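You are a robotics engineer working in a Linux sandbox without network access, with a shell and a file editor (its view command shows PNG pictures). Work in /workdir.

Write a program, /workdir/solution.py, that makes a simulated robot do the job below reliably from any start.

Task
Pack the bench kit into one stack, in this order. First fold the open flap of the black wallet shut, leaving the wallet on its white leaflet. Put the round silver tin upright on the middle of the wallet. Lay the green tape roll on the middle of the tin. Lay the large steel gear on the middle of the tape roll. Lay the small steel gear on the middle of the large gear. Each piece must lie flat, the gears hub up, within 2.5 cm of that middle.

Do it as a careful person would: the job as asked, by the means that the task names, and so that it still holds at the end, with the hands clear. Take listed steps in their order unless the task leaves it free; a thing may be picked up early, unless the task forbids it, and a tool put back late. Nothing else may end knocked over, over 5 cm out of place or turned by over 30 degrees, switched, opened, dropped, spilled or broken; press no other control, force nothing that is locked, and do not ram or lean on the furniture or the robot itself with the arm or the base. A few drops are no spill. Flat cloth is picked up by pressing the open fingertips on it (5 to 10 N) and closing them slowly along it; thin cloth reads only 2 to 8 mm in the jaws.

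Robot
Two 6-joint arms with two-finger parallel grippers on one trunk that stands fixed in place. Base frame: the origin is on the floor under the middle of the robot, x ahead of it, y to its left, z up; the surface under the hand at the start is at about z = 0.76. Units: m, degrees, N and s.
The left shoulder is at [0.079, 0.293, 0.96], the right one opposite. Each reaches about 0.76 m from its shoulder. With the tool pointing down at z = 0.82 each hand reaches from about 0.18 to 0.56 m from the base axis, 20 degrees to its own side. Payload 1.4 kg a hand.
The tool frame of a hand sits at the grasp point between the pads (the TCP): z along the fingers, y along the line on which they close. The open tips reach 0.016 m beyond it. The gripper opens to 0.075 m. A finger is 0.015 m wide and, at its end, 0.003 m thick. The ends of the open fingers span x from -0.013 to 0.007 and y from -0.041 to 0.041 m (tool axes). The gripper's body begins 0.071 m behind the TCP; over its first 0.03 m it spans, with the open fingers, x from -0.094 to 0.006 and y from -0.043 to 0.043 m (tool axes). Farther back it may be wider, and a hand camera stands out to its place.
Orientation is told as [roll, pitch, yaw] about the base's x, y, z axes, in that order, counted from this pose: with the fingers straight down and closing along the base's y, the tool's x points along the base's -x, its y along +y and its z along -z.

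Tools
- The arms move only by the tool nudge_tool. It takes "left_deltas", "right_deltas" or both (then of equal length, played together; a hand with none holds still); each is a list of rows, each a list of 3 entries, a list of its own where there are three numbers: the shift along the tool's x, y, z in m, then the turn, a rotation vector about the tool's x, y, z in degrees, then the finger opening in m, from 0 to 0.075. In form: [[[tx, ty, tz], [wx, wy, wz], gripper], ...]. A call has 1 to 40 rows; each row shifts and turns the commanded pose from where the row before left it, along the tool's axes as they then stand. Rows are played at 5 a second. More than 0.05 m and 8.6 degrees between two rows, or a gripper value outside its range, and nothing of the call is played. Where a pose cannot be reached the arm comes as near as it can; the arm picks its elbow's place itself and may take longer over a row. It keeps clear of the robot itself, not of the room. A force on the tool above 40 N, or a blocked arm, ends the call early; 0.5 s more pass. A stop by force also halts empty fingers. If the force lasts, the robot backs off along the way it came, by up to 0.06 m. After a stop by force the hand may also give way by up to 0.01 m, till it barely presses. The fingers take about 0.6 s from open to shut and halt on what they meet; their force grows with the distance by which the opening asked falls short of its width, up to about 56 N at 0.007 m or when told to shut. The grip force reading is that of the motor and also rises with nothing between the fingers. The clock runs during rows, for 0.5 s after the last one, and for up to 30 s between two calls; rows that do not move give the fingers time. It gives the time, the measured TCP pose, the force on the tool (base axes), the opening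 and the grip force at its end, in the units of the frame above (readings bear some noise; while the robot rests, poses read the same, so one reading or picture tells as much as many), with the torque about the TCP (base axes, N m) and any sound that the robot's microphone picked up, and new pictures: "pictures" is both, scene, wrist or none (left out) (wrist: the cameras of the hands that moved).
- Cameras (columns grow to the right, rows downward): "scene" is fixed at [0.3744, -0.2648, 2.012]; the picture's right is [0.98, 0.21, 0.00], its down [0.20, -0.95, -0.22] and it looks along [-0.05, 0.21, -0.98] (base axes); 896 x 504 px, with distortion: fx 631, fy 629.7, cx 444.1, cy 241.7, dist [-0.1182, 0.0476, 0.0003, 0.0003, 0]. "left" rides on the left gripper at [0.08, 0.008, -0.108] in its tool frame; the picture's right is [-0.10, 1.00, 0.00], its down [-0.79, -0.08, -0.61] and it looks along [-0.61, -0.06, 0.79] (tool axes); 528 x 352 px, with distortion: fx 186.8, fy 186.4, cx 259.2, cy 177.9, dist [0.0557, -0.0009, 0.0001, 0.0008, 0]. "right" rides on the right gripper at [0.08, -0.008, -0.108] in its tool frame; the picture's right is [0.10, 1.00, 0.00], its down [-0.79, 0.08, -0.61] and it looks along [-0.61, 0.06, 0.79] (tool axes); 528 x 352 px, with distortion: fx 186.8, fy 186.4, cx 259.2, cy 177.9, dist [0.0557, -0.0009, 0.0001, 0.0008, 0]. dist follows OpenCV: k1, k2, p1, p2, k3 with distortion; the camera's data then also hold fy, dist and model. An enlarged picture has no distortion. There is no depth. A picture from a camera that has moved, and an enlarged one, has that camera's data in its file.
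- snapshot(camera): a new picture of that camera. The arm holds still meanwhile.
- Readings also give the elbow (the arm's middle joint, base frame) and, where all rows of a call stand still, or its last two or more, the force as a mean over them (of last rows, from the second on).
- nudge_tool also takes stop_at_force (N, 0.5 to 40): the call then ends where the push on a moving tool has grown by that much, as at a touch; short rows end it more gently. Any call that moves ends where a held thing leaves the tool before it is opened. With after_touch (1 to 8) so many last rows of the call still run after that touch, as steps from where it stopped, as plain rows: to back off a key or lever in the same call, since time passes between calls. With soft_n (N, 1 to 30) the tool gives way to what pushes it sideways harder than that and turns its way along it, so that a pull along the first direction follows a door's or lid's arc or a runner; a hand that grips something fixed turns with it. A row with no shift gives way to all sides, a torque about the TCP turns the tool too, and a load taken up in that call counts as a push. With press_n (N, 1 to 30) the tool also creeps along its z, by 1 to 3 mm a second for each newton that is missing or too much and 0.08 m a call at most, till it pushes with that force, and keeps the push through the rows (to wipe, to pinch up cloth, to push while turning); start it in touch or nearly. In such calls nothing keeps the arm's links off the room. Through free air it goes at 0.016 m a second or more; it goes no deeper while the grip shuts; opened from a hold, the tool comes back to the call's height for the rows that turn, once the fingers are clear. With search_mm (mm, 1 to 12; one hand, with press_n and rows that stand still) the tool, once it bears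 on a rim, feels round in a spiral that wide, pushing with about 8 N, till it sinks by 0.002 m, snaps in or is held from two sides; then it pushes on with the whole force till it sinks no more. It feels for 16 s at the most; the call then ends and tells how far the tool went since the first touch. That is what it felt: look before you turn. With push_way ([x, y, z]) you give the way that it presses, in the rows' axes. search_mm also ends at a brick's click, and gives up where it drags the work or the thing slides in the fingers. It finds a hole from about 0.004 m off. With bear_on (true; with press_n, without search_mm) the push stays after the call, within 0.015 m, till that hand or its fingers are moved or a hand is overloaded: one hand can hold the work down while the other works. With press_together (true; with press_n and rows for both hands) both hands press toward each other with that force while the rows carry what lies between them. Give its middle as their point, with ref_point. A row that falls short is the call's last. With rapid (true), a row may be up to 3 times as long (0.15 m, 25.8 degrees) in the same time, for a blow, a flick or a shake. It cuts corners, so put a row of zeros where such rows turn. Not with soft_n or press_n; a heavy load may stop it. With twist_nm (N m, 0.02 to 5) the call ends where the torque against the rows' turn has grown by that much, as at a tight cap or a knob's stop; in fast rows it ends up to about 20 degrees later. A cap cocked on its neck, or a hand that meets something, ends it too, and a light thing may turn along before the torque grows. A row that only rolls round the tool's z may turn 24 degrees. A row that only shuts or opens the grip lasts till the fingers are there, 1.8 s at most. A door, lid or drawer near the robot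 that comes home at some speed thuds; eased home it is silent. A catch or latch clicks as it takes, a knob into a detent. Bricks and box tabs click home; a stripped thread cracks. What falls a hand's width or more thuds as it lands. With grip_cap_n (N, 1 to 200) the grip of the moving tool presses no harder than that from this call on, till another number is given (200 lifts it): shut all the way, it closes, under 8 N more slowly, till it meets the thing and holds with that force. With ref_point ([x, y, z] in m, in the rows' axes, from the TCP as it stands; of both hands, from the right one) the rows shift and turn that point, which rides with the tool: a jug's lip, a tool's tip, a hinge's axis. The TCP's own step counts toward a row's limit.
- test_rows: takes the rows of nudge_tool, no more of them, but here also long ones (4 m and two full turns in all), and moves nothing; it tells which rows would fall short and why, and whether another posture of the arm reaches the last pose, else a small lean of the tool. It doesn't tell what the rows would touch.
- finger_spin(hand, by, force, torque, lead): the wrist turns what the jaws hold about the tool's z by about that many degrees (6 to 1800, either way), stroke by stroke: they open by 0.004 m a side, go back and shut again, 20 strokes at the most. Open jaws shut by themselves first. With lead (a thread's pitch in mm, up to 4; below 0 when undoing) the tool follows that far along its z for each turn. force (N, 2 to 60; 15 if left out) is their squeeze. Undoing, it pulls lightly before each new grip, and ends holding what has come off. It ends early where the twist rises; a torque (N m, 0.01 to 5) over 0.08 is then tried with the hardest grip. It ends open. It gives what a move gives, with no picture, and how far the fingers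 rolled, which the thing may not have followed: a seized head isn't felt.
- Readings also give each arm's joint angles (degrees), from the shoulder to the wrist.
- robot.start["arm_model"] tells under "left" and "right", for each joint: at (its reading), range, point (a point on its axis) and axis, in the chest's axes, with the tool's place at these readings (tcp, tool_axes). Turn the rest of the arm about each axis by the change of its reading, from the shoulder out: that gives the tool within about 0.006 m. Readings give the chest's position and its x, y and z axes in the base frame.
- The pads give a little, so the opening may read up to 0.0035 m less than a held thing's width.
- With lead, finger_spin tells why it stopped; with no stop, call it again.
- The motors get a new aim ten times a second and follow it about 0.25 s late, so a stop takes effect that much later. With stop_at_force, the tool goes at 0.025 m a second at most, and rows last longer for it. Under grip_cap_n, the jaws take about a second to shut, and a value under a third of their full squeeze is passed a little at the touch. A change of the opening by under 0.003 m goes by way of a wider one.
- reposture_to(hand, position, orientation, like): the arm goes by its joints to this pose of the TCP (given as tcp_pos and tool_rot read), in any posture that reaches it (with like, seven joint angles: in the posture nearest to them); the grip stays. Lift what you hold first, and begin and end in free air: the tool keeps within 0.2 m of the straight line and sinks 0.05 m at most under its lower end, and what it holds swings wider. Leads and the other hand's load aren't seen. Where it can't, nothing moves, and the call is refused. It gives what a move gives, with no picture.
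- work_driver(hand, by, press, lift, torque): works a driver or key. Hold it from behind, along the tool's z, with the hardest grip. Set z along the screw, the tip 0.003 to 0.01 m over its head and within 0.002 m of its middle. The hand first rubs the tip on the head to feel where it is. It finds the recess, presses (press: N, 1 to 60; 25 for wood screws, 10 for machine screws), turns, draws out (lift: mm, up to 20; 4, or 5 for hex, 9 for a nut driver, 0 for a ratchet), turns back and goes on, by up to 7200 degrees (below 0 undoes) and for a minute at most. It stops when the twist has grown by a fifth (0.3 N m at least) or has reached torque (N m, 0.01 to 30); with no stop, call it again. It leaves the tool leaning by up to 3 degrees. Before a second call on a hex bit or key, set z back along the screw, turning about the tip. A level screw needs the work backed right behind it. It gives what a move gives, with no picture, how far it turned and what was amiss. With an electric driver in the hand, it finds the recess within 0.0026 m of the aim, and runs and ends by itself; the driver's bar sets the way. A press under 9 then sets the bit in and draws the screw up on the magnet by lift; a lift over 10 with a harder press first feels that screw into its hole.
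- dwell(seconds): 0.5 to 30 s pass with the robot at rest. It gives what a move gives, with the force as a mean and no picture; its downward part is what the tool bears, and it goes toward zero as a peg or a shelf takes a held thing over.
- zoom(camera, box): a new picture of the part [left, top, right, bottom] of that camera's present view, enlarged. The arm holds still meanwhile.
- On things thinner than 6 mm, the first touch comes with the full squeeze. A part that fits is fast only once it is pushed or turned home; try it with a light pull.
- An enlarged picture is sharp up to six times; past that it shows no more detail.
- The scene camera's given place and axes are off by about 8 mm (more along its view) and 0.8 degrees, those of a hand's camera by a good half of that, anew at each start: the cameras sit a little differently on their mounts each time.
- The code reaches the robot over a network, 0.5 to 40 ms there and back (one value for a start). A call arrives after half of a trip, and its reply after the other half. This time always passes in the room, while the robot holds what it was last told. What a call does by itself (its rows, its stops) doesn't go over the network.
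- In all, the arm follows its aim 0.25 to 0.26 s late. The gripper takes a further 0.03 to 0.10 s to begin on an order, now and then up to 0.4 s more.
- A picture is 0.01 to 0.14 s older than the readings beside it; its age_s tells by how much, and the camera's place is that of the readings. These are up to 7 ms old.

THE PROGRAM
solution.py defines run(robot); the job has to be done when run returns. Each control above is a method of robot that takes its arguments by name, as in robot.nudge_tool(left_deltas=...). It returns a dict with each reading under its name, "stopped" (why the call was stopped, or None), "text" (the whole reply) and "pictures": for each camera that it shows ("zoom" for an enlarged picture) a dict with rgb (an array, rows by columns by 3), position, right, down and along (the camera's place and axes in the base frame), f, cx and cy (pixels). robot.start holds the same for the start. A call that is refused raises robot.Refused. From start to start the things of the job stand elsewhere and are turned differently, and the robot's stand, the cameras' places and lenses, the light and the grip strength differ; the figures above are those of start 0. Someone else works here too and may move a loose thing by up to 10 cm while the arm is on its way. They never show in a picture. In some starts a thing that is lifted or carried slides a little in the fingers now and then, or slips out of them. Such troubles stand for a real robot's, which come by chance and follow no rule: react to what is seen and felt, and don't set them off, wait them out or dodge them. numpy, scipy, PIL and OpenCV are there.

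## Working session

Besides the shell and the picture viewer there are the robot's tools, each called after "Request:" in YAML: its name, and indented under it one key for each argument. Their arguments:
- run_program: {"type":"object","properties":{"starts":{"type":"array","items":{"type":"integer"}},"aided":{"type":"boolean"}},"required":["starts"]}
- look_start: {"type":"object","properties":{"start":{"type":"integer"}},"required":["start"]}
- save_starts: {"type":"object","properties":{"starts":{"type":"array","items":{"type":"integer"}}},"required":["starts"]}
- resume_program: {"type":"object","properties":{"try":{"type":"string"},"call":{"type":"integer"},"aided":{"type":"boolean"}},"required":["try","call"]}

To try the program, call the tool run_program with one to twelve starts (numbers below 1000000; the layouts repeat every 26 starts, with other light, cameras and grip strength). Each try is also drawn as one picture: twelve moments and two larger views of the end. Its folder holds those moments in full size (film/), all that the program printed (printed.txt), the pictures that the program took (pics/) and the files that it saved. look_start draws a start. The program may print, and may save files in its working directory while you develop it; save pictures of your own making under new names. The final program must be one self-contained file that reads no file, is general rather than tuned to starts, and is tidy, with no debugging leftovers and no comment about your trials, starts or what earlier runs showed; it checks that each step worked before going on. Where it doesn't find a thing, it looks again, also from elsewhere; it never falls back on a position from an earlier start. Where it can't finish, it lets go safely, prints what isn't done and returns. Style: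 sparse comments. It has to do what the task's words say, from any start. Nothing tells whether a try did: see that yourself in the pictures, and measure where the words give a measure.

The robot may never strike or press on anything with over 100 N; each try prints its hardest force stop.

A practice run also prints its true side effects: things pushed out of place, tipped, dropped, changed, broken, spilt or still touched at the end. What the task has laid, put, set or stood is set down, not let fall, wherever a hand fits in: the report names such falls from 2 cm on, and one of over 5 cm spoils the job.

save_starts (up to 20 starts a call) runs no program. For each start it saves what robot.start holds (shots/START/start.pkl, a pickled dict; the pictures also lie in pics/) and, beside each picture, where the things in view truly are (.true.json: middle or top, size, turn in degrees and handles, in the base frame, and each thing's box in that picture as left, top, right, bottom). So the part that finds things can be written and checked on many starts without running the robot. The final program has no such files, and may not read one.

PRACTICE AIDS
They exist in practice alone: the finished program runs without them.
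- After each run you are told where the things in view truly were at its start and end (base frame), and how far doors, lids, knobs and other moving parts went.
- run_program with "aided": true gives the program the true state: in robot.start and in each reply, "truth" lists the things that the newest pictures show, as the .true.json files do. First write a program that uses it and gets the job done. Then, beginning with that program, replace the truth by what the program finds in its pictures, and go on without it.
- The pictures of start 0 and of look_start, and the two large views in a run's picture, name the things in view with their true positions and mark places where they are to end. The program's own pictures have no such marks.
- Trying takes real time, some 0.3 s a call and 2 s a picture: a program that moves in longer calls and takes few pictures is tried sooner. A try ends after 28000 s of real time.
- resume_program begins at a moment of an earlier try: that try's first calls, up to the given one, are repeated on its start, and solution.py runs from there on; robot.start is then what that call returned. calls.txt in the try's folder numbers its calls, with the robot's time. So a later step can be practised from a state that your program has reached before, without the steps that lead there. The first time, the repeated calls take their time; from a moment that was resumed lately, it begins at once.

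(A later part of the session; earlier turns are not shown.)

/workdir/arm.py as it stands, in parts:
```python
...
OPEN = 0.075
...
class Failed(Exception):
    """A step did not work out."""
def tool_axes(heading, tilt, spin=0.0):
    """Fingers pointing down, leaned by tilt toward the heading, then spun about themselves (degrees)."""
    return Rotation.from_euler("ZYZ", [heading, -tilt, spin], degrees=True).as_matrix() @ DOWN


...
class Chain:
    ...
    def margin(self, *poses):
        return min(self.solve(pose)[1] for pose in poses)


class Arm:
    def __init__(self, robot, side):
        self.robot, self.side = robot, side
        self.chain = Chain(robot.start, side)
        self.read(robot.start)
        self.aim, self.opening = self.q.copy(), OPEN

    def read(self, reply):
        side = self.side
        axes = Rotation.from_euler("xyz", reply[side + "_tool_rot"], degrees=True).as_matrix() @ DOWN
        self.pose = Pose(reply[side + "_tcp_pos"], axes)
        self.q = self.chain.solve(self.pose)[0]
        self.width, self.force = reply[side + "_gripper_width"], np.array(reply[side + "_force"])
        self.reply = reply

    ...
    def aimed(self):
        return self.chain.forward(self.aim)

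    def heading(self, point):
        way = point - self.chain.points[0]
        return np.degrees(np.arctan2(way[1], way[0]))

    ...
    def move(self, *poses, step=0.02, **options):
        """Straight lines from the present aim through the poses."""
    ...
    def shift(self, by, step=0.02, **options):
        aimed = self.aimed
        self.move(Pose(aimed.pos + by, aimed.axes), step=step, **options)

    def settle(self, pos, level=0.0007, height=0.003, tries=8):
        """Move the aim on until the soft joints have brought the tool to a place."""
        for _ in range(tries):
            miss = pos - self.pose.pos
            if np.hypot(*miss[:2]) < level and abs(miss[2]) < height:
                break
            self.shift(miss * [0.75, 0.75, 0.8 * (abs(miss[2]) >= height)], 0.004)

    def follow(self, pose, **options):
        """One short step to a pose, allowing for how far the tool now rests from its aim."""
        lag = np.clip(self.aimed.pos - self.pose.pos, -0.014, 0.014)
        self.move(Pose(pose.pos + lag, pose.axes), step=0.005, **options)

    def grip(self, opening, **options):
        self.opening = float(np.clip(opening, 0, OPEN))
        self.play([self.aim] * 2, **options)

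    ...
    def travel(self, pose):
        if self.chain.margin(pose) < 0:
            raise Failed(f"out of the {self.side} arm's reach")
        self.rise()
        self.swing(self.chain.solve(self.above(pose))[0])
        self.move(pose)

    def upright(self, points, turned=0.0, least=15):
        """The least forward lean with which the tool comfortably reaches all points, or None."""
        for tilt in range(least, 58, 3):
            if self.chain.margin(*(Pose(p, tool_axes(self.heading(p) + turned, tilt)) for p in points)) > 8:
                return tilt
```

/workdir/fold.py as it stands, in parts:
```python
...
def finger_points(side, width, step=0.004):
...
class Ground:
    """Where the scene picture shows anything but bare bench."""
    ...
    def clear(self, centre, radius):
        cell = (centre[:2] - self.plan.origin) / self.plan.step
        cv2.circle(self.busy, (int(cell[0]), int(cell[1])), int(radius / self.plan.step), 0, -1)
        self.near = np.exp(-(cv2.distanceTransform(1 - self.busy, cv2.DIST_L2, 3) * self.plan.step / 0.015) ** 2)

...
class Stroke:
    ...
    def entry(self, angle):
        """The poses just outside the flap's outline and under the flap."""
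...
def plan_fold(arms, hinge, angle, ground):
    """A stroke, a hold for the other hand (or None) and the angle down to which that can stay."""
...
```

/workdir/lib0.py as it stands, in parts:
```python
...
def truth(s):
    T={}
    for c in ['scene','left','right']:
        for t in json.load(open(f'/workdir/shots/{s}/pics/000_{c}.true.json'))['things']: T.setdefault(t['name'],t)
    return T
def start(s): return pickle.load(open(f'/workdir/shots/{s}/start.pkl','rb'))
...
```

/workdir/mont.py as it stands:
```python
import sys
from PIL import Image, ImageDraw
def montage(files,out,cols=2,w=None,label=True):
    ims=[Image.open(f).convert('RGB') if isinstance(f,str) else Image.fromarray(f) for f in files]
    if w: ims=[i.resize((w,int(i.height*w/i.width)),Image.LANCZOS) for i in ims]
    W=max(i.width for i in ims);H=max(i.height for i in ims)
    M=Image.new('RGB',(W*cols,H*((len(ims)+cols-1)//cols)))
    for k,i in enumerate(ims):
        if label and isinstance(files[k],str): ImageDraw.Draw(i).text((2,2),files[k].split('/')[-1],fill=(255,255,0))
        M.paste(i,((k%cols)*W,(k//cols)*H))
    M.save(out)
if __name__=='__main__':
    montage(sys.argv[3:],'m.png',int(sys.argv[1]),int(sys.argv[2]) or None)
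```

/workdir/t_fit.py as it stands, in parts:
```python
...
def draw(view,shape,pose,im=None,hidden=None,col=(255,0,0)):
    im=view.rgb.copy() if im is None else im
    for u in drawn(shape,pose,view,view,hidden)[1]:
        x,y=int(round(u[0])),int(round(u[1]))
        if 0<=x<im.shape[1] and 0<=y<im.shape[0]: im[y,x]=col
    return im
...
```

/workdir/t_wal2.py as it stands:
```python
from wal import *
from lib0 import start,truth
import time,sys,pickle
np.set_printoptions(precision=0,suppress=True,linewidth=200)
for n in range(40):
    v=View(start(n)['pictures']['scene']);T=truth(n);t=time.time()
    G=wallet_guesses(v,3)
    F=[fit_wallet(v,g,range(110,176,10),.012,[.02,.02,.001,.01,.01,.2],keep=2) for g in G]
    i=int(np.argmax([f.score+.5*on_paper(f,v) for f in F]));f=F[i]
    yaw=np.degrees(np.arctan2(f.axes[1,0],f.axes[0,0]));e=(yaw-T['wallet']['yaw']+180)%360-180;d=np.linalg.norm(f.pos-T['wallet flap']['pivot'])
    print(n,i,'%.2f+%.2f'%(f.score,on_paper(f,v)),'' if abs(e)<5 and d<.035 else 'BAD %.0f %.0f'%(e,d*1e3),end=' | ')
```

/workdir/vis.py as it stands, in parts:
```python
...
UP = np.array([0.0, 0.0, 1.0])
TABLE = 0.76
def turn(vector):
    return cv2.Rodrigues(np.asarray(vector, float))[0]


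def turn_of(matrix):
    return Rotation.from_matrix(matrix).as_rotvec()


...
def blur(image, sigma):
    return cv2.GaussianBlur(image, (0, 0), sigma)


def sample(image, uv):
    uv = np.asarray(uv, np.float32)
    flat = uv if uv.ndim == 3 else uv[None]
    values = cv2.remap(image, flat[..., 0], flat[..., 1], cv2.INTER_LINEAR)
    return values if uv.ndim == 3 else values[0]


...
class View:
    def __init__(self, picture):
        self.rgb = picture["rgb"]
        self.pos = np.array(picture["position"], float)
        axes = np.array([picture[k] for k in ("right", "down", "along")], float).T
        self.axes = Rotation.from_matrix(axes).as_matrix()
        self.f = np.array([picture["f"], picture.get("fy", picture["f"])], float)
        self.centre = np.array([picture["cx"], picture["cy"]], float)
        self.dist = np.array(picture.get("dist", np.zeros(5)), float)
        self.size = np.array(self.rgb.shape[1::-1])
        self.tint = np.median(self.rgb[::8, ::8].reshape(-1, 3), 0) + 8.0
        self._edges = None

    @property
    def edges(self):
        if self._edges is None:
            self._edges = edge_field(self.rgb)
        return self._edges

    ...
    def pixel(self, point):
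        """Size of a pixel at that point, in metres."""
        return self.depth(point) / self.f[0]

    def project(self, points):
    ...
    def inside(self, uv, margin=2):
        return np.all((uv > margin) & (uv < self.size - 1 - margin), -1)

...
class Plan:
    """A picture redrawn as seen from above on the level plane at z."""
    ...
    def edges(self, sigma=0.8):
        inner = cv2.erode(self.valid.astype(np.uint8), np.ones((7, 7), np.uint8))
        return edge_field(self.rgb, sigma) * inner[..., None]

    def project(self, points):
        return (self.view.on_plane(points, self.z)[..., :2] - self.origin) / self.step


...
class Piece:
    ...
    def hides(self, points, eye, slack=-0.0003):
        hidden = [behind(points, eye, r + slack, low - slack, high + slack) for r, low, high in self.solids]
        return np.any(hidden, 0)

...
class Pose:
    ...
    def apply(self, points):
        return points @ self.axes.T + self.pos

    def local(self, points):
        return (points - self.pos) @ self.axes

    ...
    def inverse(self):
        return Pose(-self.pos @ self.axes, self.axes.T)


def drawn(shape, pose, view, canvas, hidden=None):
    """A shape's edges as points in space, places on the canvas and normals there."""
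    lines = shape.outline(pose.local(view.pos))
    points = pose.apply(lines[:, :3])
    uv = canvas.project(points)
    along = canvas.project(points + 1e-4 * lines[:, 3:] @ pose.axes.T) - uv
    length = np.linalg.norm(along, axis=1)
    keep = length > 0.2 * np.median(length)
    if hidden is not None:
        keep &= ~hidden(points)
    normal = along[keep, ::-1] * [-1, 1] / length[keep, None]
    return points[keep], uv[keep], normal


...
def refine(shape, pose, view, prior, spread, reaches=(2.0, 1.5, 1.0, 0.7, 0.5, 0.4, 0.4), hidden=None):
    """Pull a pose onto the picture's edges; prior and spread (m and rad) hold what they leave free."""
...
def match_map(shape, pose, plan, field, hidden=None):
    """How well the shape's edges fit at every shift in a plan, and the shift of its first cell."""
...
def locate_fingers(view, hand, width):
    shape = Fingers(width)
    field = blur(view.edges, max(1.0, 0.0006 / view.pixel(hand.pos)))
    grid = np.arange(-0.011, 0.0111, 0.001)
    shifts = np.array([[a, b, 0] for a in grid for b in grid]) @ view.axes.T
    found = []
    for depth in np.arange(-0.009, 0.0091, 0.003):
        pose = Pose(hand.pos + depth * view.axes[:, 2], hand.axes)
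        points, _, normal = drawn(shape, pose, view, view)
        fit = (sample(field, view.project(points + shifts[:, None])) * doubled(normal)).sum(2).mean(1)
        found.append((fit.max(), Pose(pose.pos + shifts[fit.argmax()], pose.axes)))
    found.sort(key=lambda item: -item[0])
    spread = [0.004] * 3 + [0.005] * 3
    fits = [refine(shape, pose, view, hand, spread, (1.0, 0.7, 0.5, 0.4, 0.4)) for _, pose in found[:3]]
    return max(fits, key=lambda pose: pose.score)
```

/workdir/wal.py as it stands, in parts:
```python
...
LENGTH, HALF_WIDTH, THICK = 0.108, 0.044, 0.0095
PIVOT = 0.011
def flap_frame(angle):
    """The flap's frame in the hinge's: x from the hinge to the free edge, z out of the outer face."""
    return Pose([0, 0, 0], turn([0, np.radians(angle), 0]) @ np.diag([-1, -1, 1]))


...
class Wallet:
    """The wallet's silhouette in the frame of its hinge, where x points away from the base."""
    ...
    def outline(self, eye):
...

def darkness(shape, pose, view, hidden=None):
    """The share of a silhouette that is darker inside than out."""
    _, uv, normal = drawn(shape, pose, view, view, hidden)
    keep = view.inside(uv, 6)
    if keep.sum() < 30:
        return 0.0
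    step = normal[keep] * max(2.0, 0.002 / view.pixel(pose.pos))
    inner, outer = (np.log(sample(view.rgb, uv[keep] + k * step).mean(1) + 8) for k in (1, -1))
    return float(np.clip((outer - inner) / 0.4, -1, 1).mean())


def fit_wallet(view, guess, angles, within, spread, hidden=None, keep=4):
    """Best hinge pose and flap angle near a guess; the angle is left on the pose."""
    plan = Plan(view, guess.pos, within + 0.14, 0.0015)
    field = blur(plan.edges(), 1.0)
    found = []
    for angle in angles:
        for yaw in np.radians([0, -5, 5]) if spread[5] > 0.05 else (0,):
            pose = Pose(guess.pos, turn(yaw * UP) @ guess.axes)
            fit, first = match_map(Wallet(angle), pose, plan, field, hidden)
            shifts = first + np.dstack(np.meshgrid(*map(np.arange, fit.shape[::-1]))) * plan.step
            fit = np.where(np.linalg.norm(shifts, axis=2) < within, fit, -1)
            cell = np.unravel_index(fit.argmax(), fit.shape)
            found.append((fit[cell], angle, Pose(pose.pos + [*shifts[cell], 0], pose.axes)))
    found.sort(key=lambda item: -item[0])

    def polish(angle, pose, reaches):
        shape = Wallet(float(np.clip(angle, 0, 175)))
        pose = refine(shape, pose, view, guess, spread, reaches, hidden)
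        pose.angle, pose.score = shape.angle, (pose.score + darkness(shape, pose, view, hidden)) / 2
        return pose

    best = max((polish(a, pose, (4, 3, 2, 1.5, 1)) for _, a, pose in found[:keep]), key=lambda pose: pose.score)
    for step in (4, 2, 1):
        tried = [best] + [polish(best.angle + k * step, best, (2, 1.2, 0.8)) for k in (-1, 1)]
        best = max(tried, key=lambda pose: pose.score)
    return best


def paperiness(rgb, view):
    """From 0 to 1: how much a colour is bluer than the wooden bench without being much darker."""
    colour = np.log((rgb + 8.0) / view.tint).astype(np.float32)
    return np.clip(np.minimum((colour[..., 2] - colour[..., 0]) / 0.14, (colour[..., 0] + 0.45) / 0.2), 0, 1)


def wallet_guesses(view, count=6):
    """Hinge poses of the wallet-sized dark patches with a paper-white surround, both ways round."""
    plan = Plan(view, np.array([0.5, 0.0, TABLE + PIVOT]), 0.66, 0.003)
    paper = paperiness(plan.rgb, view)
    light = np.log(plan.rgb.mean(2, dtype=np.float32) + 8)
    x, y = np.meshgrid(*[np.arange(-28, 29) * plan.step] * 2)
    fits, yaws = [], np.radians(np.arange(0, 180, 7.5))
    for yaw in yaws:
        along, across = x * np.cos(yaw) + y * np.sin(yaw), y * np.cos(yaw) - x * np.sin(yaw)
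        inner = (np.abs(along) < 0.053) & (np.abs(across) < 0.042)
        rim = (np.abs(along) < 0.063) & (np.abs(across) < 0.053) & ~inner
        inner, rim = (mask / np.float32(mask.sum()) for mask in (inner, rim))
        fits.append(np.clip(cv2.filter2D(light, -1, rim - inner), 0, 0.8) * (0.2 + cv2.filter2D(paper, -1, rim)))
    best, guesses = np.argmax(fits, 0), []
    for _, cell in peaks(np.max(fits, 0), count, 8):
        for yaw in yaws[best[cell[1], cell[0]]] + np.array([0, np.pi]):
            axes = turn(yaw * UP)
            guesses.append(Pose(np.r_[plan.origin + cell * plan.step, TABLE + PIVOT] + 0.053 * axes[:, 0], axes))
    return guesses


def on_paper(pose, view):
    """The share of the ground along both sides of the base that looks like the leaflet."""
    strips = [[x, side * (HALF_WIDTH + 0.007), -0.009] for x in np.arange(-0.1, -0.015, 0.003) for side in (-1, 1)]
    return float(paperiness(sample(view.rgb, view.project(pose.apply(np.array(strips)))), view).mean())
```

```bash
cd /workdir && python3 - <<'E'
s=open('wal.py').read()
s=s.replace("+ np.array([0, np.pi]):","+ np.arange(4) * np.pi / 2:").replace("surround, both ways round.","surround, all ways round.")
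s=s.replace("np.radians([0, -5, 5]) if spread[5] > 0.05","np.radians([0, -5, 5]) if spread[5] > 0.08")
open('wal.py','w').write(s)
s=open('arm.py').read()
s=s.replace("        self.aim, self.opening = self.q.copy(), OPEN\n","        self.aim, self.opening = self.q.copy(), OPEN\n        self.mount = Pose([0, 0, 0])\n")
s=s.replace('''    def grip(self''','''    def touch(self, lowest):
        """Creep down until the tool stalls; False if it got to the lowest height untouched."""
        heights = [self.pose.pos[2]]
        for _ in range(60):
            self.shift(-0.003 * UP)
            heights.append(self.pose.pos[2])
            if len(heights) > 2 and heights[-3] - heights[-1] < 0.0015 and heights[-1] - self.aimed.pos[2] > 0.009:
                return True
            if heights[-1] < lowest:
                break
        return False

    def grip(self''')
open('arm.py','w').write(s)
E
sed -i 's/wallet_guesses(v,3)/wallet_guesses(v,2)/;s/,.012,/,.016,/' t_wal2.py; python3 t_wal2.py | tr '|' '\n' | grep -c BAD;  python3 t_wal2.py | tr '|' '\n' | grep BAD
cat > task.py <<'E'
from fold import *
from srch import *

OPEN_ANGLES = range(0, 176, 8)


def log(*a):
    print(*[np.round(x, 4) if isinstance(x, (np.ndarray, float)) else x for x in a], flush=True)


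class Sight:
    """A thing as one hand saw it, and the turn that corrects that hand's reading of its own attitude."""

    def __init__(self, arm, seen, axes):
        self.skew, self.score = axes @ seen.axes.T, seen.score
        self.pose = Pose(arm.pose.pos + self.skew @ (seen.pos - arm.pose.pos), axes)

    def command(self, pose):
        return Pose(pose.pos, self.skew.T @ pose.axes)

    def at(self, local):
        return self.command(self.pose @ local)


class Job:
    def __init__(self, robot):
        self.robot = robot
        self.arms = [Arm(robot, "left"), Arm(robot, "right")]

    def picture(self, camera):
        return View(self.robot.snapshot(camera=camera)["pictures"][camera])

    def zoom(self, camera, view, point, half):
        reach = np.minimum(half / view.pixel(point) * view.size / view.size[0], view.size / 2 - 1)
        centre = np.clip(view.project(point), reach, view.size - reach - 1)
        box = [int(v) for v in (*(centre - reach), *(centre + reach))]
        return View(self.robot.zoom(camera=camera, box=box)["pictures"]["zoom"])

    def park(self):
        for arm in sorted(self.arms, key=lambda arm: -arm.pose.pos[2]):
            arm.park()

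    def calibrate(self, arm):
        """Find where the fingers truly are in the hand's camera."""
        view = self.zoom(arm.side, self.picture(arm.side), arm.pose.pos, 0.085)
        fingers = locate_fingers(view, arm.pose, arm.width)
        log("fingers", arm.side, fingers.score, arm.pose.local(fingers.pos))
        if fingers.score > 0.6:
            arm.mount = fingers.inverse() @ arm.pose

    def hand_view(self, arm, point=None, half=None):
        view = self.picture(arm.side)
        if point is not None:
            view = self.zoom(arm.side, view, point, half)
        camera = arm.pose @ arm.mount @ arm.pose.inverse() @ Pose(view.pos, view.axes)
        view.pos, view.axes = camera.pos, camera.axes
        mask = np.zeros(view.size[::-1], np.uint8)
        for side in (-1, 1):
            uv = view.project(arm.pose.apply(finger_points(side, arm.width, 0.008)))
            cv2.fillConvexPoly(mask, cv2.convexHull(uv.astype(np.int32)), 1)
        view.hidden = lambda points: sample(mask, view.project(points)) > 0
        return view

    def find_wallet(self):
        """The wallet as the scene camera sees it, with the hands out of the way."""
        self.park()
        self.scene = view = self.picture("scene")
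        spread = [0.02, 0.02, 0.001, 0.001, 0.001, 0.2]
        for count in (2, 8):
            fits = [fit_wallet(view, guess, range(0, 176, 12), 0.016, spread, keep=2) for guess in wallet_guesses(view, count)]
            best = max(fits, key=lambda pose: pose.score + 0.5 * on_paper(pose, view))
            log("scene wallet", best.score, best.pos, best.angle)
            if best.score > 0.65:
                return best
        raise Failed("the wallet was not found")

    def see_wallet(self, arm, guess, angles, within, axes):
        view = self.hand_view(arm)
        seen = fit_wallet(view, guess, angles, within, [0.03, 0.03, 0.008, 0.04, 0.04, 0.1], view.hidden, 8)
        sight = Sight(arm, seen, axes)
        sight.angle = seen.angle
        log("wallet", arm.side, seen.score, sight.pose.pos, seen.angle, np.degrees(turn_of(sight.skew)))
        self.debug(view, Wallet(seen.angle), seen)
        return sight

    def inspect_wallet(self, arm, wallet):
        """Look at the whole wallet with a hand's camera."""
        middle = wallet.apply(np.array([-0.053 * (wallet.angle < 100), 0, 0]))
        for tilt in range(15, 60, 5):
            axes = tool_axes(arm.heading(middle), tilt)
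            pose = Pose(middle - 0.16 * axes[:, 2] + 0.02 * UP, axes)
            if arm.chain.margin(pose) > 6:
                break
        arm.travel(pose)
        return self.see_wallet(arm, wallet, range(0, 176, 7), 0.045, wallet.axes)

    def nearest(self, point):
        return min(self.arms, key=lambda arm: np.linalg.norm(point - arm.chain.points[0]))

    def ground(self, wallet, sight):
        ground = Ground(self.scene)
        for x, radius in ((-0.08, 0.075), (-0.04, 0.075), (0, 0.055), (-0.055 * np.cos(np.radians(sight.angle)), 0.05)):
            ground.clear(wallet.apply(np.array([x, 0, 0])), radius)
        ground.plan.origin += (sight.pose.pos - wallet.pos)[:2]
        return ground

    def hold_wallet(self, arm, sight, hold):
        pose = sight.at(hold)
        arm.opening = 0.0
        arm.travel(Pose(pose.pos + 0.03 * UP, pose.axes))
        arm.settle(pose.pos + 0.015 * UP, 0.002, 0.005)
        if not arm.touch(pose.pos[2] - 0.015):
            raise Failed("the hand did not meet the wallet")
        log("hold", arm.pose.pos - pose.pos, arm.force)
        arm.shift(-0.007 * UP)

    def swing_flap(self, wallet, first, sight):
        hinge = Pose([*sight.pose.pos[:2], TABLE + PIVOT], wallet.axes)
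        stroke, hold, until = plan_fold(self.arms, hinge, sight.angle, self.ground(wallet, sight))
        log(stroke.info, hold and hold.info, until)
        lifter, angle = stroke.arm, sight.angle
        holder = self.arms[lifter is self.arms[0]]
        if hold:
            if first is lifter:
                lifter.park()
            self.hold_wallet(holder, sight if first is holder else self.inspect_wallet(holder, wallet), hold)
        else:
            holder.park()
        outside, under = stroke.entry(angle)
        guess = sight.at(outside)
        lifter.travel(Pose(guess.pos + 0.05 * UP, guess.axes))
        sight = self.see_wallet(lifter, sight.pose, [angle], 0.025, wallet.axes)
        outside, under = stroke.entry(sight.angle)
        pose = sight.at(outside)
        lifter.move(Pose(pose.pos + 0.012 * UP, pose.axes))
        lifter.settle(pose.pos, 0.002, 0.002)
        self.peek()
        for t in np.linspace(0, 1, 4)[1:]:
            lifter.follow(sight.at(Pose(outside.pos + t * (under.pos - outside.pos), under.axes)))
        log("under", lifter.pose.pos - sight.at(under).pos, lifter.force)
        self.peek()
        for a in np.arange(sight.angle, 24, -6):
            if hold and a < until:
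                self.peek()
                holder.move(Pose(holder.aimed.pos + 0.03 * UP, holder.aimed.axes), Pose(holder.aimed.pos + 0.03 * UP - 0.06 * holder.aimed.axes[:, 2], holder.aimed.axes))
                holder.park()
                hold = None
            pose = sight.at(stroke.at(a, np.interp(a, [35, 70], [0.01, 0])))
            lifter.follow(pose)
            log("  arc", a, lifter.pose.pos - pose.pos, lifter.force)
        self.peek()
        lifter.shift(0.03 * UP + 0.02 * wallet.axes[:, 0])

    def press_flap(self, arm, sight):
        spot = lambda a: sight.pose.apply(flap_frame(a).apply(np.array([0.075, 0, THICK])))
        tilt = arm.upright([spot(0), spot(0) + 0.07 * UP])
        axes = sight.skew.T @ tool_axes(arm.heading(spot(0)), tilt)
        tip = 0.016 * axes[:, 2]
        arm.opening = 0.0
        arm.travel(Pose(spot(sight.angle) - tip + 0.03 * UP, axes))
        for a in np.arange(sight.angle, 4, -6):
            arm.follow(Pose(spot(a) - tip + 0.004 * UP, axes))
        arm.touch(spot(0)[2] - 0.005)
        arm.shift(-0.004 * UP)
        log("pressed", arm.pose.pos + tip - spot(0), arm.force)
        arm.shift(0.04 * UP)

    def fold(self):
        for _ in range(5):
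            wallet = self.find_wallet()
            arm = self.nearest(wallet.pos)
            sight = self.inspect_wallet(arm, wallet)
            if sight.angle < 5:
                return
            if sight.angle > 55:
                self.swing_flap(wallet, arm, sight)
            else:
                self.press_flap(arm, sight)
        raise Failed("the wallet's flap is not shut")

    def debug(self, view, shape, pose):
        from t_fit import draw
        from PIL import Image
        self.count = getattr(self, "count", 0) + 1
        Image.fromarray(draw(view, shape, pose, hidden=getattr(view, "hidden", None))).save(f"d{self.count:02d}.png")

    def peek(self):
        from PIL import Image
        r = self.robot.snapshot(camera="scene")
        T = {t["name"]: t for t in r.get("truth", [])}
        if "wallet" in T:
            log("   TRUE", T["wallet"]["centre"], T["wallet"]["yaw"], T.get("wallet flap", {}).get("now"))
        low = min(self.arms, key=lambda arm: arm.pose.pos[2])
        self.count = getattr(self, "count", 0) + 1
        Image.fromarray(self.zoom("scene", self.scene, self.spot, 0.25).rgb).save(f"d{self.count:02d}.png")
E
python3 - <<'E'
s=open('/workdir/task.py').read()
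s=s.replace("            wallet = self.find_wallet()\n","            wallet = self.find_wallet()\n            self.spot = wallet.pos\n")
open('/workdir/task.py','w').write(s)
E
cat > solution.py <<'E'
import sys; sys.path.insert(0,'/workdir')
from task import *
import traceback
def run(robot):
    sys.stdout=open('log.txt','w');np.set_printoptions(suppress=True,linewidth=200)
    job=Job(robot)
    try:
        job.park()
        for a in job.arms: job.calibrate(a)
        job.fold()
    except Exception: print(traceback.format_exc())
    sys.stdout.close(); sys.stdout=sys.__stdout__
E
```

```text
0
```

Request:
run_program:
  starts: [0,17]
  aided: true

```text
start 0: the program ran to its end; ended at 139 s after 91 calls; force stops 0; side effects: none; picture: runs/017_start0/film.png
truly, at the start (base frame, m): wallet flap middle [0.555, 0.08, 0.791], turned to 149.8 degrees (shut 0.0, open 175.0); grease tin middle [0.43, 0.15, 0.773], turned -90.0 degrees; wallet middle [0.545, -0.023, 0.767], turned 85.0 degrees; insulating tape middle [0.321, -0.056, 0.769], turned 116.0 degrees; grease tin lid middle [0.43, 0.15, 0.784], turned -90.0 degrees; large spur gear middle [0.478, -0.168, 0.768], turned -59.0 degrees; small spur gear middle [0.28, 0.112, 0.768], turned -52.0 degrees; tester power key middle [0.564, -0.25, 0.814], slid to -0.0 (shut 0.0, open 0.002); tester run key middle [0.564, -0.281, 0.814], slid to -0.0 (shut 0.0, open 0.002); motor lead middle [0.567, 0.206, 0.766]; five-way motor plug middle [0.562, 0.234, 0.764], turned -13.0 degrees; tester speed dial middle [0.595, -0.26, 0.821], turned to 0.0 degrees (shut 0.0, open 120.0); pinion middle [0.593, 0.171, 0.79], turned to -0.0 degrees (shut 0.0, open 360.0); tester ohm key middle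 [0.564, -0.312, 0.814], slid to -0.0 (shut 0.0, open 0.002); parts leaflet middle [0.529, -0.025, 0.762], its own corners [[0.593, -0.113, 0.76], [0.596, -0.102, 0.761], [0.443, -0.077, 0.763], [0.439, -0.087, 0.76]], 52% lying open; hollow-ended pulley middle [0.588, 0.249, 0.79], turned to 0.0 degrees (shut 0.0, open 360.0)
truly, at the end (base frame, m): wallet flap middle [0.548, -0.026, 0.777], turned to 1.3 degrees (shut 0.0, open 175.0); grease tin middle [0.43, 0.15, 0.773], turned -90.0 degrees; wallet middle [0.548, -0.026, 0.766], turned 84.0 degrees; insulating tape middle [0.321, -0.056, 0.769], turned 116.0 degrees; grease tin lid middle [0.43, 0.15, 0.784], turned -90.0 degrees; large spur gear middle [0.478, -0.168, 0.768], turned -59.0 degrees; small spur gear middle [0.28, 0.112, 0.768], turned -52.0 degrees; parts leaflet middle [0.534, -0.019, 0.764], its own corners [[0.597, -0.098, 0.76], [0.598, -0.102, 0.76], [0.444, -0.074, 0.763], [0.444, -0.069, 0.76]], 44% lying open; end-stop lever middle [0.639, 0.091, 0.777], turned to -0.0 degrees (shut 0.0, open 8.0); pinion middle [0.593, 0.171, 0.79], turned to -0.0 degrees (shut 0.0, open 360.0); end-stop block middle [0.654, 0.104, 0.773], turned -90.0 degrees; brass-pinion round stepper motor middle [0.592, 0.173, 0.771], turned -146.0 degrees; pinion middle [0.642, 0.159, 0.784], turned to -0.0 degrees (shut 0.0, open 360.0); end-stop lead middle [0.647, 0.163, 0.782]; thick guide rod middle [0.677, 0.09, 0.765], turned -91.0 degrees; motor lead middle [0.567, 0.206, 0.766]
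truly, parts that move: wallet flap turns from 0 (shut) to 175 (open) degrees: 149.8 at the start, -0 to 149.8 on the way, 1.3 at the end; tester power key slides from 0 (shut) to 2 (open) mm: -0 at the start, -0 to -0 on the way, -0 at the end; tester run key slides from 0 (shut) to 2 (open) mm: -0 at the start, -0 to -0 on the way, -0 at the end; tester speed dial turns from 0 (shut) to 120 (open) degrees: 0 at the start, 0 to 0 on the way, 0 at the end; pinion turns from 0 (shut) to 360 (open) degrees: -0 at the start, -0 to -0 on the way, -0 at the end; tester ohm key slides from 0 (shut) to 2 (open) mm: -0 at the start, -0 to -0 on the way, -0 at the end; hollow-ended pulley turns from 0 (shut) to 360 (open) degrees: 0 at the start, 0 to 0 on the way, 0 at the end; tester direction knob turns from 0 (shut) to 60 (open) degrees: 0 at the start, 0 to 0 on the way, 0 at the end

start 17: the program ran to its end; ended at 20 s after 10 calls; force stops 0; side effects: none; picture: runs/017_start17/film.png
truly, at the start (base frame, m): wallet flap middle [0.704, 0.08, 0.792], turned to 149.2 degrees (shut 0.0, open 175.0); grease tin middle [0.48, 0.2, 0.773], turned -90.0 degrees; wallet middle [0.601, 0.08, 0.767], turned 0.0 degrees; insulating tape middle [0.424, -0.013, 0.769], turned -135.0 degrees; grease tin lid middle [0.48, 0.2, 0.784], turned -90.0 degrees; large spur gear middle [0.465, -0.206, 0.768], turned -170.0 degrees; small spur gear middle [0.49, 0.076, 0.768], turned 28.0 degrees; parts leaflet middle [0.598, 0.095, 0.762], its own corners [[0.515, 0.024, 0.76], [0.527, 0.022, 0.761], [0.538, 0.177, 0.763], [0.528, 0.18, 0.76]], 52% lying open; motor lead middle [0.617, 0.256, 0.766]; pinion middle [0.643, 0.221, 0.79], turned to -0.0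 degrees (shut 0.0, open 360.0); five-way motor plug middle [0.612, 0.284, 0.764], turned -13.0 degrees; brass-pinion round stepper motor middle [0.642, 0.223, 0.771], turned -146.0 degrees; tester power key middle [0.614, -0.2, 0.814], slid to -0.0 (shut 0.0, open 0.002); hollow-ended pulley middle [0.638, 0.299, 0.79], turned to 0.0 degrees (shut 0.0, open 360.0); tester run key middle [0.614, -0.231, 0.814], slid to -0.0 (shut 0.0, open 0.002); ferrite-lead round stepper motor middle [0.64, 0.299, 0.77], turned -91.0 degrees
truly, at the end (base frame, m): wallet flap middle [0.704, 0.08, 0.792], turned to 149.2 degrees (shut 0.0, open 175.0); wallet middle [0.601, 0.08, 0.767], turned 0.0 degrees; insulating tape middle [0.424, -0.013, 0.769], turned -135.0 degrees; large spur gear middle [0.465, -0.206, 0.768], turned -170.0 degrees; small spur gear middle [0.49, 0.076, 0.768], turned 28.0 degrees; parts leaflet middle [0.598, 0.095, 0.762], its own corners [[0.515, 0.024, 0.76], [0.527, 0.022, 0.761], [0.538, 0.177, 0.763], [0.528, 0.18, 0.76]], 52% lying open; pinion middle [0.643, 0.221, 0.79], turned to -0.0 degrees (shut 0.0, open 360.0); brass-pinion round stepper motor middle [0.642, 0.223, 0.771], turned -146.0 degrees; end-stop block middle [0.704, 0.154, 0.773], turned -90.0 degrees; pinion middle [0.692, 0.209, 0.784], turned to -0.0 degrees (shut 0.0, open 360.0); motor lead middle [0.617, 0.256, 0.766]; end-stop lead middle [0.697, 0.213, 0.782]; black-faced round stepper motor middle [0.691, 0.212, 0.768], turned -160.0 degrees; thick guide rod middle [0.727, 0.141, 0.765], turned -91.0 degrees; thick guide rod middle [0.738, 0.133, 0.765], turned -91.0 degrees; five-way motor plug middle [0.612, 0.284, 0.764], turned -13.0 degrees
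truly, parts that move: wallet flap turns from 0 (shut) to 175 (open) degrees: 149.2 at the start, 149.2 to 149.2 on the way, 149.2 at the end; pinion turns from 0 (shut) to 360 (open) degrees: -0 at the start, -0 to -0 on the way, -0 at the end; tester power key slides from 0 (shut) to 2 (open) mm: -0 at the start, -0 to -0 on the way, -0 at the end; hollow-ended pulley turns from 0 (shut) to 360 (open) degrees: 0 at the start, 0 to 0 on the way, 0 at the end; tester run key slides from 0 (shut) to 2 (open) mm: -0 at the start, -0 to -0 on the way, -0 at the end; tester ohm key slides from 0 (shut) to 2 (open) mm: -0 at the start, -0 to -0 on the way, -0 at the end; tester speed dial turns from 0 (shut) to 120 (open) degrees: 0 at the start, 0 to 0 on the way, 0 at the end; tester direction knob turns from 0 (shut) to 60 (open) degrees: 0 at the start, 0 to 0 on the way, 0 at the end
```

```bash
cd /workdir && cat runs/017_start0/log.txt; tail -12 runs/017_start17/log.txt; python3 mont.py 4 440 runs/017_start0/d*.png runs/017_start17/d*.png
```

```text
fingers left 0.9816 [ 0.0034 -0.0019 -0.0028]
fingers right 0.9899 [ 0.0025 -0.0053 -0.0023]
scene wallet 1.0 [0.5599 0.0369 0.7709] 0.0
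wallet left 0.8858 [0.5573 0.0352 0.7729] 151.0 [-0.4505 -1.1502  0.9597]
{'side': 'left', 'turned': -30, 'tilt': 62, 'spin': 70, 'across': -0.022, 'slant': np.float64(0.13), 'gap': 50, 'room': 41, 'low': 32, 'risk': 9.9} (15, 28, -45, 0, 34) 60.0
wallet right 0.9602 [0.6 0.  0.8] 148.0 [ 0.2 -0.8  0. ]
hold [0. 0. 0.] [3.7 1.  2.9]
wallet left 0.7582 [0.6 0.  0.8] 150.0 [-1.7 -0.5 -0.9]
   TRUE [0.55, -0.012, 0.765] 87.0 148.0
under [-0. -0. -0.] [-3.4  0.8  2. ]
   TRUE [0.55, -0.011, 0.765] 87.0 146.7
  arc 150.0 [ 0.  0. -0.] [-2.7  0.2 -0.9]
  arc 144.0 [-0.  0. -0.] [-0.2 -0.5 -2.3]
  arc 138.0 [-0.  0. -0.] [ 1.  -0.2 -3.2]
  arc 132.0 [-0.  0. -0.] [-1.7  0.9 -3.1]
  arc 126.0 [ 0.  0. -0.] [ 1.3  0.3 -3.5]
  arc 120.0 [ 0. -0.  0.] [ 2.   0.6 -3.1]
  arc 114.0 [0. 0. 0.] [ 2.6  1.  -2. ]
  arc 108.0 [ 0.  0. -0.] [ 0.8  0.6 -1.8]
  arc 102.0 [-0. -0. -0.] [-0.3  0.9 -2.3]
  arc 96.0 [ 0. -0.  0.] [-0.5 -0.2 -2.7]
  arc 90.0 [-0.  0.  0.] [ 0.9  0.6 -1.9]
  arc 84.0 [-0.  0.  0.] [-0.8  1.9 -2.4]
  arc 78.0 [ 0. -0.  0.] [-0.6  1.9 -0.6]
  arc 72.0 [ 0. -0.  0.] [-4.8  2.6  1.2]
  arc 66.0 [ 0. -0.  0.] [-1.5  1.5  1.9]
  arc 60.0 [ 0. -0.  0.] [-0.9  1.   2.4]
   TRUE [0.551, -0.015, 0.765] 88.0 61.5
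  arc 54.0 [ 0. -0.  0.] [-0.1  0.4  2.7]
  arc 48.0 [-0. -0. -0.] [0.  1.  1.6]
  arc 42.0 [-0.  0. -0.] [-0.5  1.5  1.9]
  arc 36.0 [-0.  0. -0.] [-4.1  2.1  1.3]
  arc 30.0 [-0.  0.  0.] [-5.8  2.1  2.1]
   TRUE [0.55, -0.022, 0.766] 88.0 32.7
scene wallet 0.9985 [0.6 0.  0.8] 31.0
wallet left 0.9984 [0.6 0.  0.8] 40.0 [-3.7  2.9  0.7]
pressed [ 0. -0.  0.] [-4.6  4.3  3.5]
scene wallet 0.999 [0.6 0.  0.8] 0.0
wallet left 0.9745 [0.6 0.  0.8] 0.0 [-0.8 -0.5  2. ]
fingers left 0.9941 [-0.0026 -0.0011  0.0018]
fingers right 0.9952 [-0.0035 -0.0006  0.0096]
scene wallet 1.0 [0.6772 0.0663 0.7708] 0.0
wallet left 0.9902 [0.6665 0.0783 0.7558] 0.0 [-1.4961  0.5014  2.8128]
```

View /workdir/m.png

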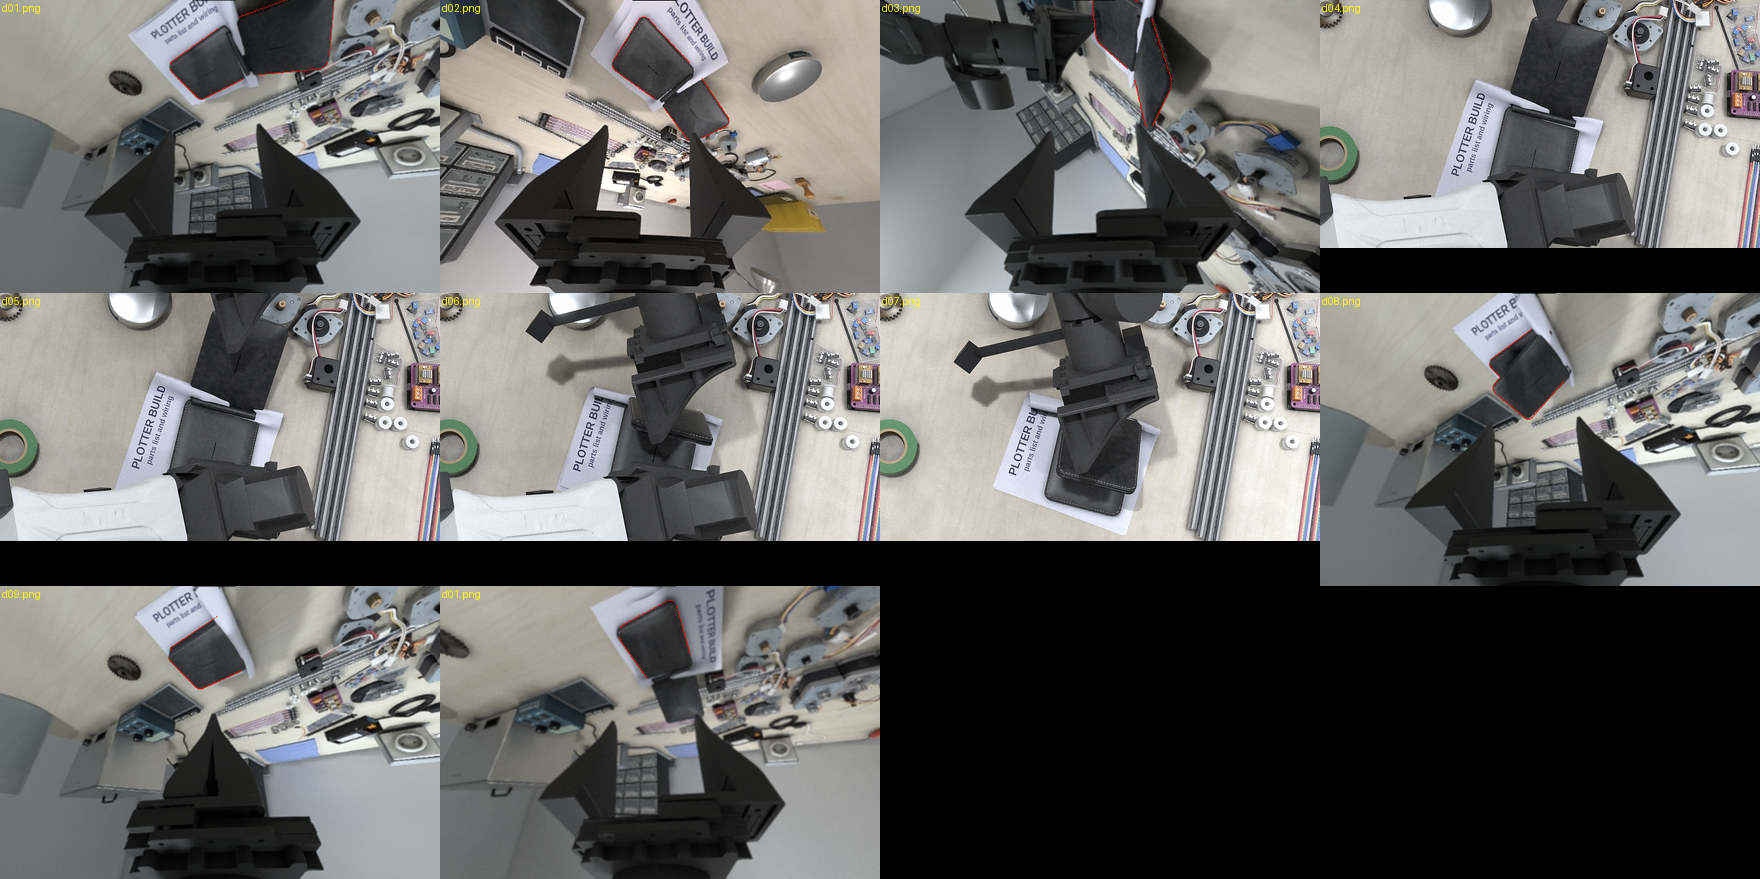

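```bash
cd /workdir && sed -i '/^np.set_printoptions(precision=1/d' t_fit.py && python3 - <<'E'
s=open('wal.py').read()
a=s.index('def fit_wallet');b=s.index('def paperiness')
s=s[:a]+'''def fit_wallet(view, guess, angles, within, spread, keep=4):
    """The hinge pose near a guess, with the flap's angle, that explains the most outline."""
    plan = Plan(view, guess.pos, within + 0.14, 0.0015)
    field = blur(plan.edges(), 1.0)

    def length(shape, pose):
        return view.inside(drawn(shape, pose, view, view)[1]).sum() / 200

    def polish(angle, pose, reaches):
        shape = Wallet(float(np.clip(angle, 0, 175)))
        pose = refine(shape, pose, view, guess, spread, reaches)
        pose.angle, pose.score = shape.angle, (pose.score + darkness(shape, pose, view)) / 2
        pose.merit = (pose.score - 0.35) * length(shape, pose) ** 0.7
        return pose

    found = []
    for angle in angles:
        for yaw in np.radians([0, -5, 5]) if spread[5] > 0.08 else (0,):
            shape, pose = Wallet(angle), Pose(guess.pos, turn(yaw * UP) @ guess.axes)
            fit, first = match_map(shape, pose, plan, field)
            shifts = first + np.dstack(np.meshgrid(*map(np.arange, fit.shape[::-1]))) * plan.step
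            fit = np.where(np.linalg.norm(shifts, axis=2) < within, fit, -1)
            cell = np.unravel_index(fit.argmax(), fit.shape)
            found.append((fit[cell] * length(shape, pose) ** 0.7, angle, Pose(pose.pos + [*shifts[cell], 0], pose.axes)))
    found.sort(key=lambda item: -item[0])
    best = max((polish(a, pose, (4, 3, 2, 1.5, 1)) for _, a, pose in found[:keep]), key=lambda pose: pose.merit)
    for step in (4, 3, 2, 1):
        tried = [best] + [polish(best.angle + k * step, best, (2, 1.2, 0.8)) for k in (-1, 1)]
        best = max(tried, key=lambda pose: pose.score)
    return best


'''+s[b:]
s=s.replace("def darkness(shape, pose, view, hidden=None):","def darkness(shape, pose, view):").replace("drawn(shape, pose, view, view, hidden)","drawn(shape, pose, view, view)")
open('wal.py','w').write(s)
s=open('vis.py').read()
s=s.replace(", hidden=None","").replace(", hidden)",")")
s=s.replace("""    if hidden is not None:
        keep &= ~hidden(points)
""","""    if view.mask is not None:
        keep &= sample(view.mask, view.project(points)) == 0
    if view.blocker is not None:
        piece, place = view.blocker
        keep &= ~piece.hides(place.local(points), place.local(view.pos), 0.001)
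""")
s=s.replace("        self._edges = None\n","        self.mask = self.blocker = self._edges = None\n",1)
s=s.replace("""def sample(image, uv):
    uv = np.asarray(uv, np.float32)
""","""def sample(image, uv):
    uv = np.asarray(uv, np.float32)
    if not uv.size:
        return np.zeros(uv.shape[:-1] + image.shape[2:], image.dtype)
""")
open('vis.py','w').write(s)
s=open('task.py').read()
s=s.replace("""        mask = np.zeros(view.size[::-1], np.uint8)""","""        view.mask = np.zeros(view.size[::-1], np.uint8)""").replace("fillConvexPoly(mask,","fillConvexPoly(view.mask,").replace("        view.hidden = lambda points: sample(mask, view.project(points)) > 0\n","")
s=s.replace(", view.hidden, 8)",", 10)").replace(', hidden=getattr(view, "hidden", None)','').replace("pose.score + 0.5 * on_paper(pose, view)","pose.merit + on_paper(pose, view)").replace("spread, keep=2)","spread, 3)")
s=s.replace("middle = wallet.apply(np.array([-0.053 * (wallet.angle < 100), 0, 0]))","middle = wallet.apply(np.array([-0.05 * (wallet.angle < 100), 0, 0]))").replace("middle - 0.16 * axes[:, 2] + 0.02 * UP","middle - 0.17 * axes[:, 2] + 0.01 * UP")
open('task.py','w').write(s)
s=open('t_fit.py').read()
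s=s.replace("view,view,hidden)","view,view)")
open('t_fit.py','w').write(s)
E
grep -n "hidden" vis.py wal.py task.py srch.py
cat > t_wal2.py <<'E'
from wal import *
from lib0 import start,truth
import time,sys,pickle
for n in range(int(sys.argv[1]),int(sys.argv[2])):
    v=View(start(n)['pictures']['scene']);T=truth(n);t=time.time()
    F=[fit_wallet(v,g,range(0,176,12),.016,[.02,.02,.001,.001,.001,.2],3) for g in wallet_guesses(v,1)]
    f=max(F,key=lambda f:f.merit+on_paper(f,v))
    yaw=np.degrees(np.arctan2(f.axes[1,0],f.axes[0,0]));e=(yaw-T['wallet']['yaw']+180)%360-180;d=np.linalg.norm(f.pos-T['wallet flap']['pivot'])
    print(n,'%.2f %.0f'%(f.score,f.angle),'' if abs(e)<5 and d<.035 else 'BAD %.0f %.0f'%(e,d*1e3),end=' | ')
print(time.time()-t)
E
export OMP_NUM_THREADS=1; python3 t_wal2.py 0 20 > a.txt & python3 t_wal2.py 20 40 > b.txt; wait; cat a.txt b.txt
```

```text
vis.py:169:        hidden = [behind(points, eye, r + slack, low - slack, high + slack) for r, low, high in self.solids]
vis.py:170:        return np.any(hidden, 0)
0 0.92 19 BAD -84 237 | 1 0.08 1 BAD 30 1033 | 2 0.80 147  | 3 0.87 149  | 4 0.89 50 BAD 36 266 | 5 0.97 151  | 6 0.85 169  | 7 0.93 169  | 8 0.94 153  | 9 0.88 125  | 10 0.89 152  | 11 1.00 151  | 12 0.74 154  | 13 0.99 157  | 14 0.81 149  | 15 1.00 152  | 16 0.84 151  | 17 0.91 155  | 18 0.18 0 BAD 93 634 | 19 0.87 154  | 2.0422370433807373
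20 0.97 160  | 21 0.03 0 BAD 175 672 | 22 0.89 154  | 23 1.00 149  | 24 0.92 160  | 25 1.00 155  | 26 1.00 153  | 27 0.91 150  | 28 0.82 159  | 29 0.84 160  | 30 0.83 145  | 31 1.00 152  | 32 0.82 132  | 33 0.83 150  | 34 0.95 165  | 35 0.89 126  | 36 1.00 148  | 37 0.08 106 BAD 117 265 | 38 0.86 160  | 39 0.99 149  | 2.048468828201294
numpy/_core/fromnumeric.py:3860: RuntimeWarning: Mean of empty slice.
  return _methods._mean(a, axis=axis, dtype=dtype,
numpy/_core/_methods.py:144: RuntimeWarning: invalid value encountered in scalar divide
  ret = ret.dtype.type(ret / rcount)
numpy/_core/fromnumeric.py:3860: RuntimeWarning: Mean of empty slice.
  return _methods._mean(a, axis=axis, dtype=dtype,
numpy/_core/_methods.py:144: RuntimeWarning: invalid value encountered in scalar divide
  ret = ret.dtype.type(ret / rcount)
```

```bash
cd /workdir && python3 - <<'E'
s=open('wal.py').read()
s=s.replace("    light = np.log(plan.rgb.mean(2, dtype=np.float32) + 8)\n","    light = np.log(np.where(plan.valid, plan.rgb.mean(2) + 8, view.tint.mean())).astype(np.float32)\n")
open('wal.py','w').write(s)
s=open('vis.py').read()
s=s.replace("keep = length > 0.2 * np.median(length)","keep = length > 0.2 * length.sum() / max(len(length), 1)")
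open('vis.py','w').write(s)
s=open('task.py').read()
s=s.replace("for count in (2, 8):","for count in (2, 7):").replace("if best.score > 0.65:","if best.score > 0.6 and on_paper(best, view) > 0.3:").replace("best.pos, best.angle)","best.pos, best.angle, on_paper(best, view))")
s=s.replace('''            log("  arc", a, lifter.pose.pos - pose.pos, lifter.force)\n''','')
open('task.py','w').write(s)
E
sed -i 's/wallet_guesses(v,1)/wallet_guesses(v,2)/' t_wal2.py; export OMP_NUM_THREADS=1; python3 t_wal2.py 0 20 > a.txt & python3 t_wal2.py 20 40 > b.txt; wait; cat a.txt b.txt | tr '|' '\n' | grep BAD
```

```text
(no output)
```

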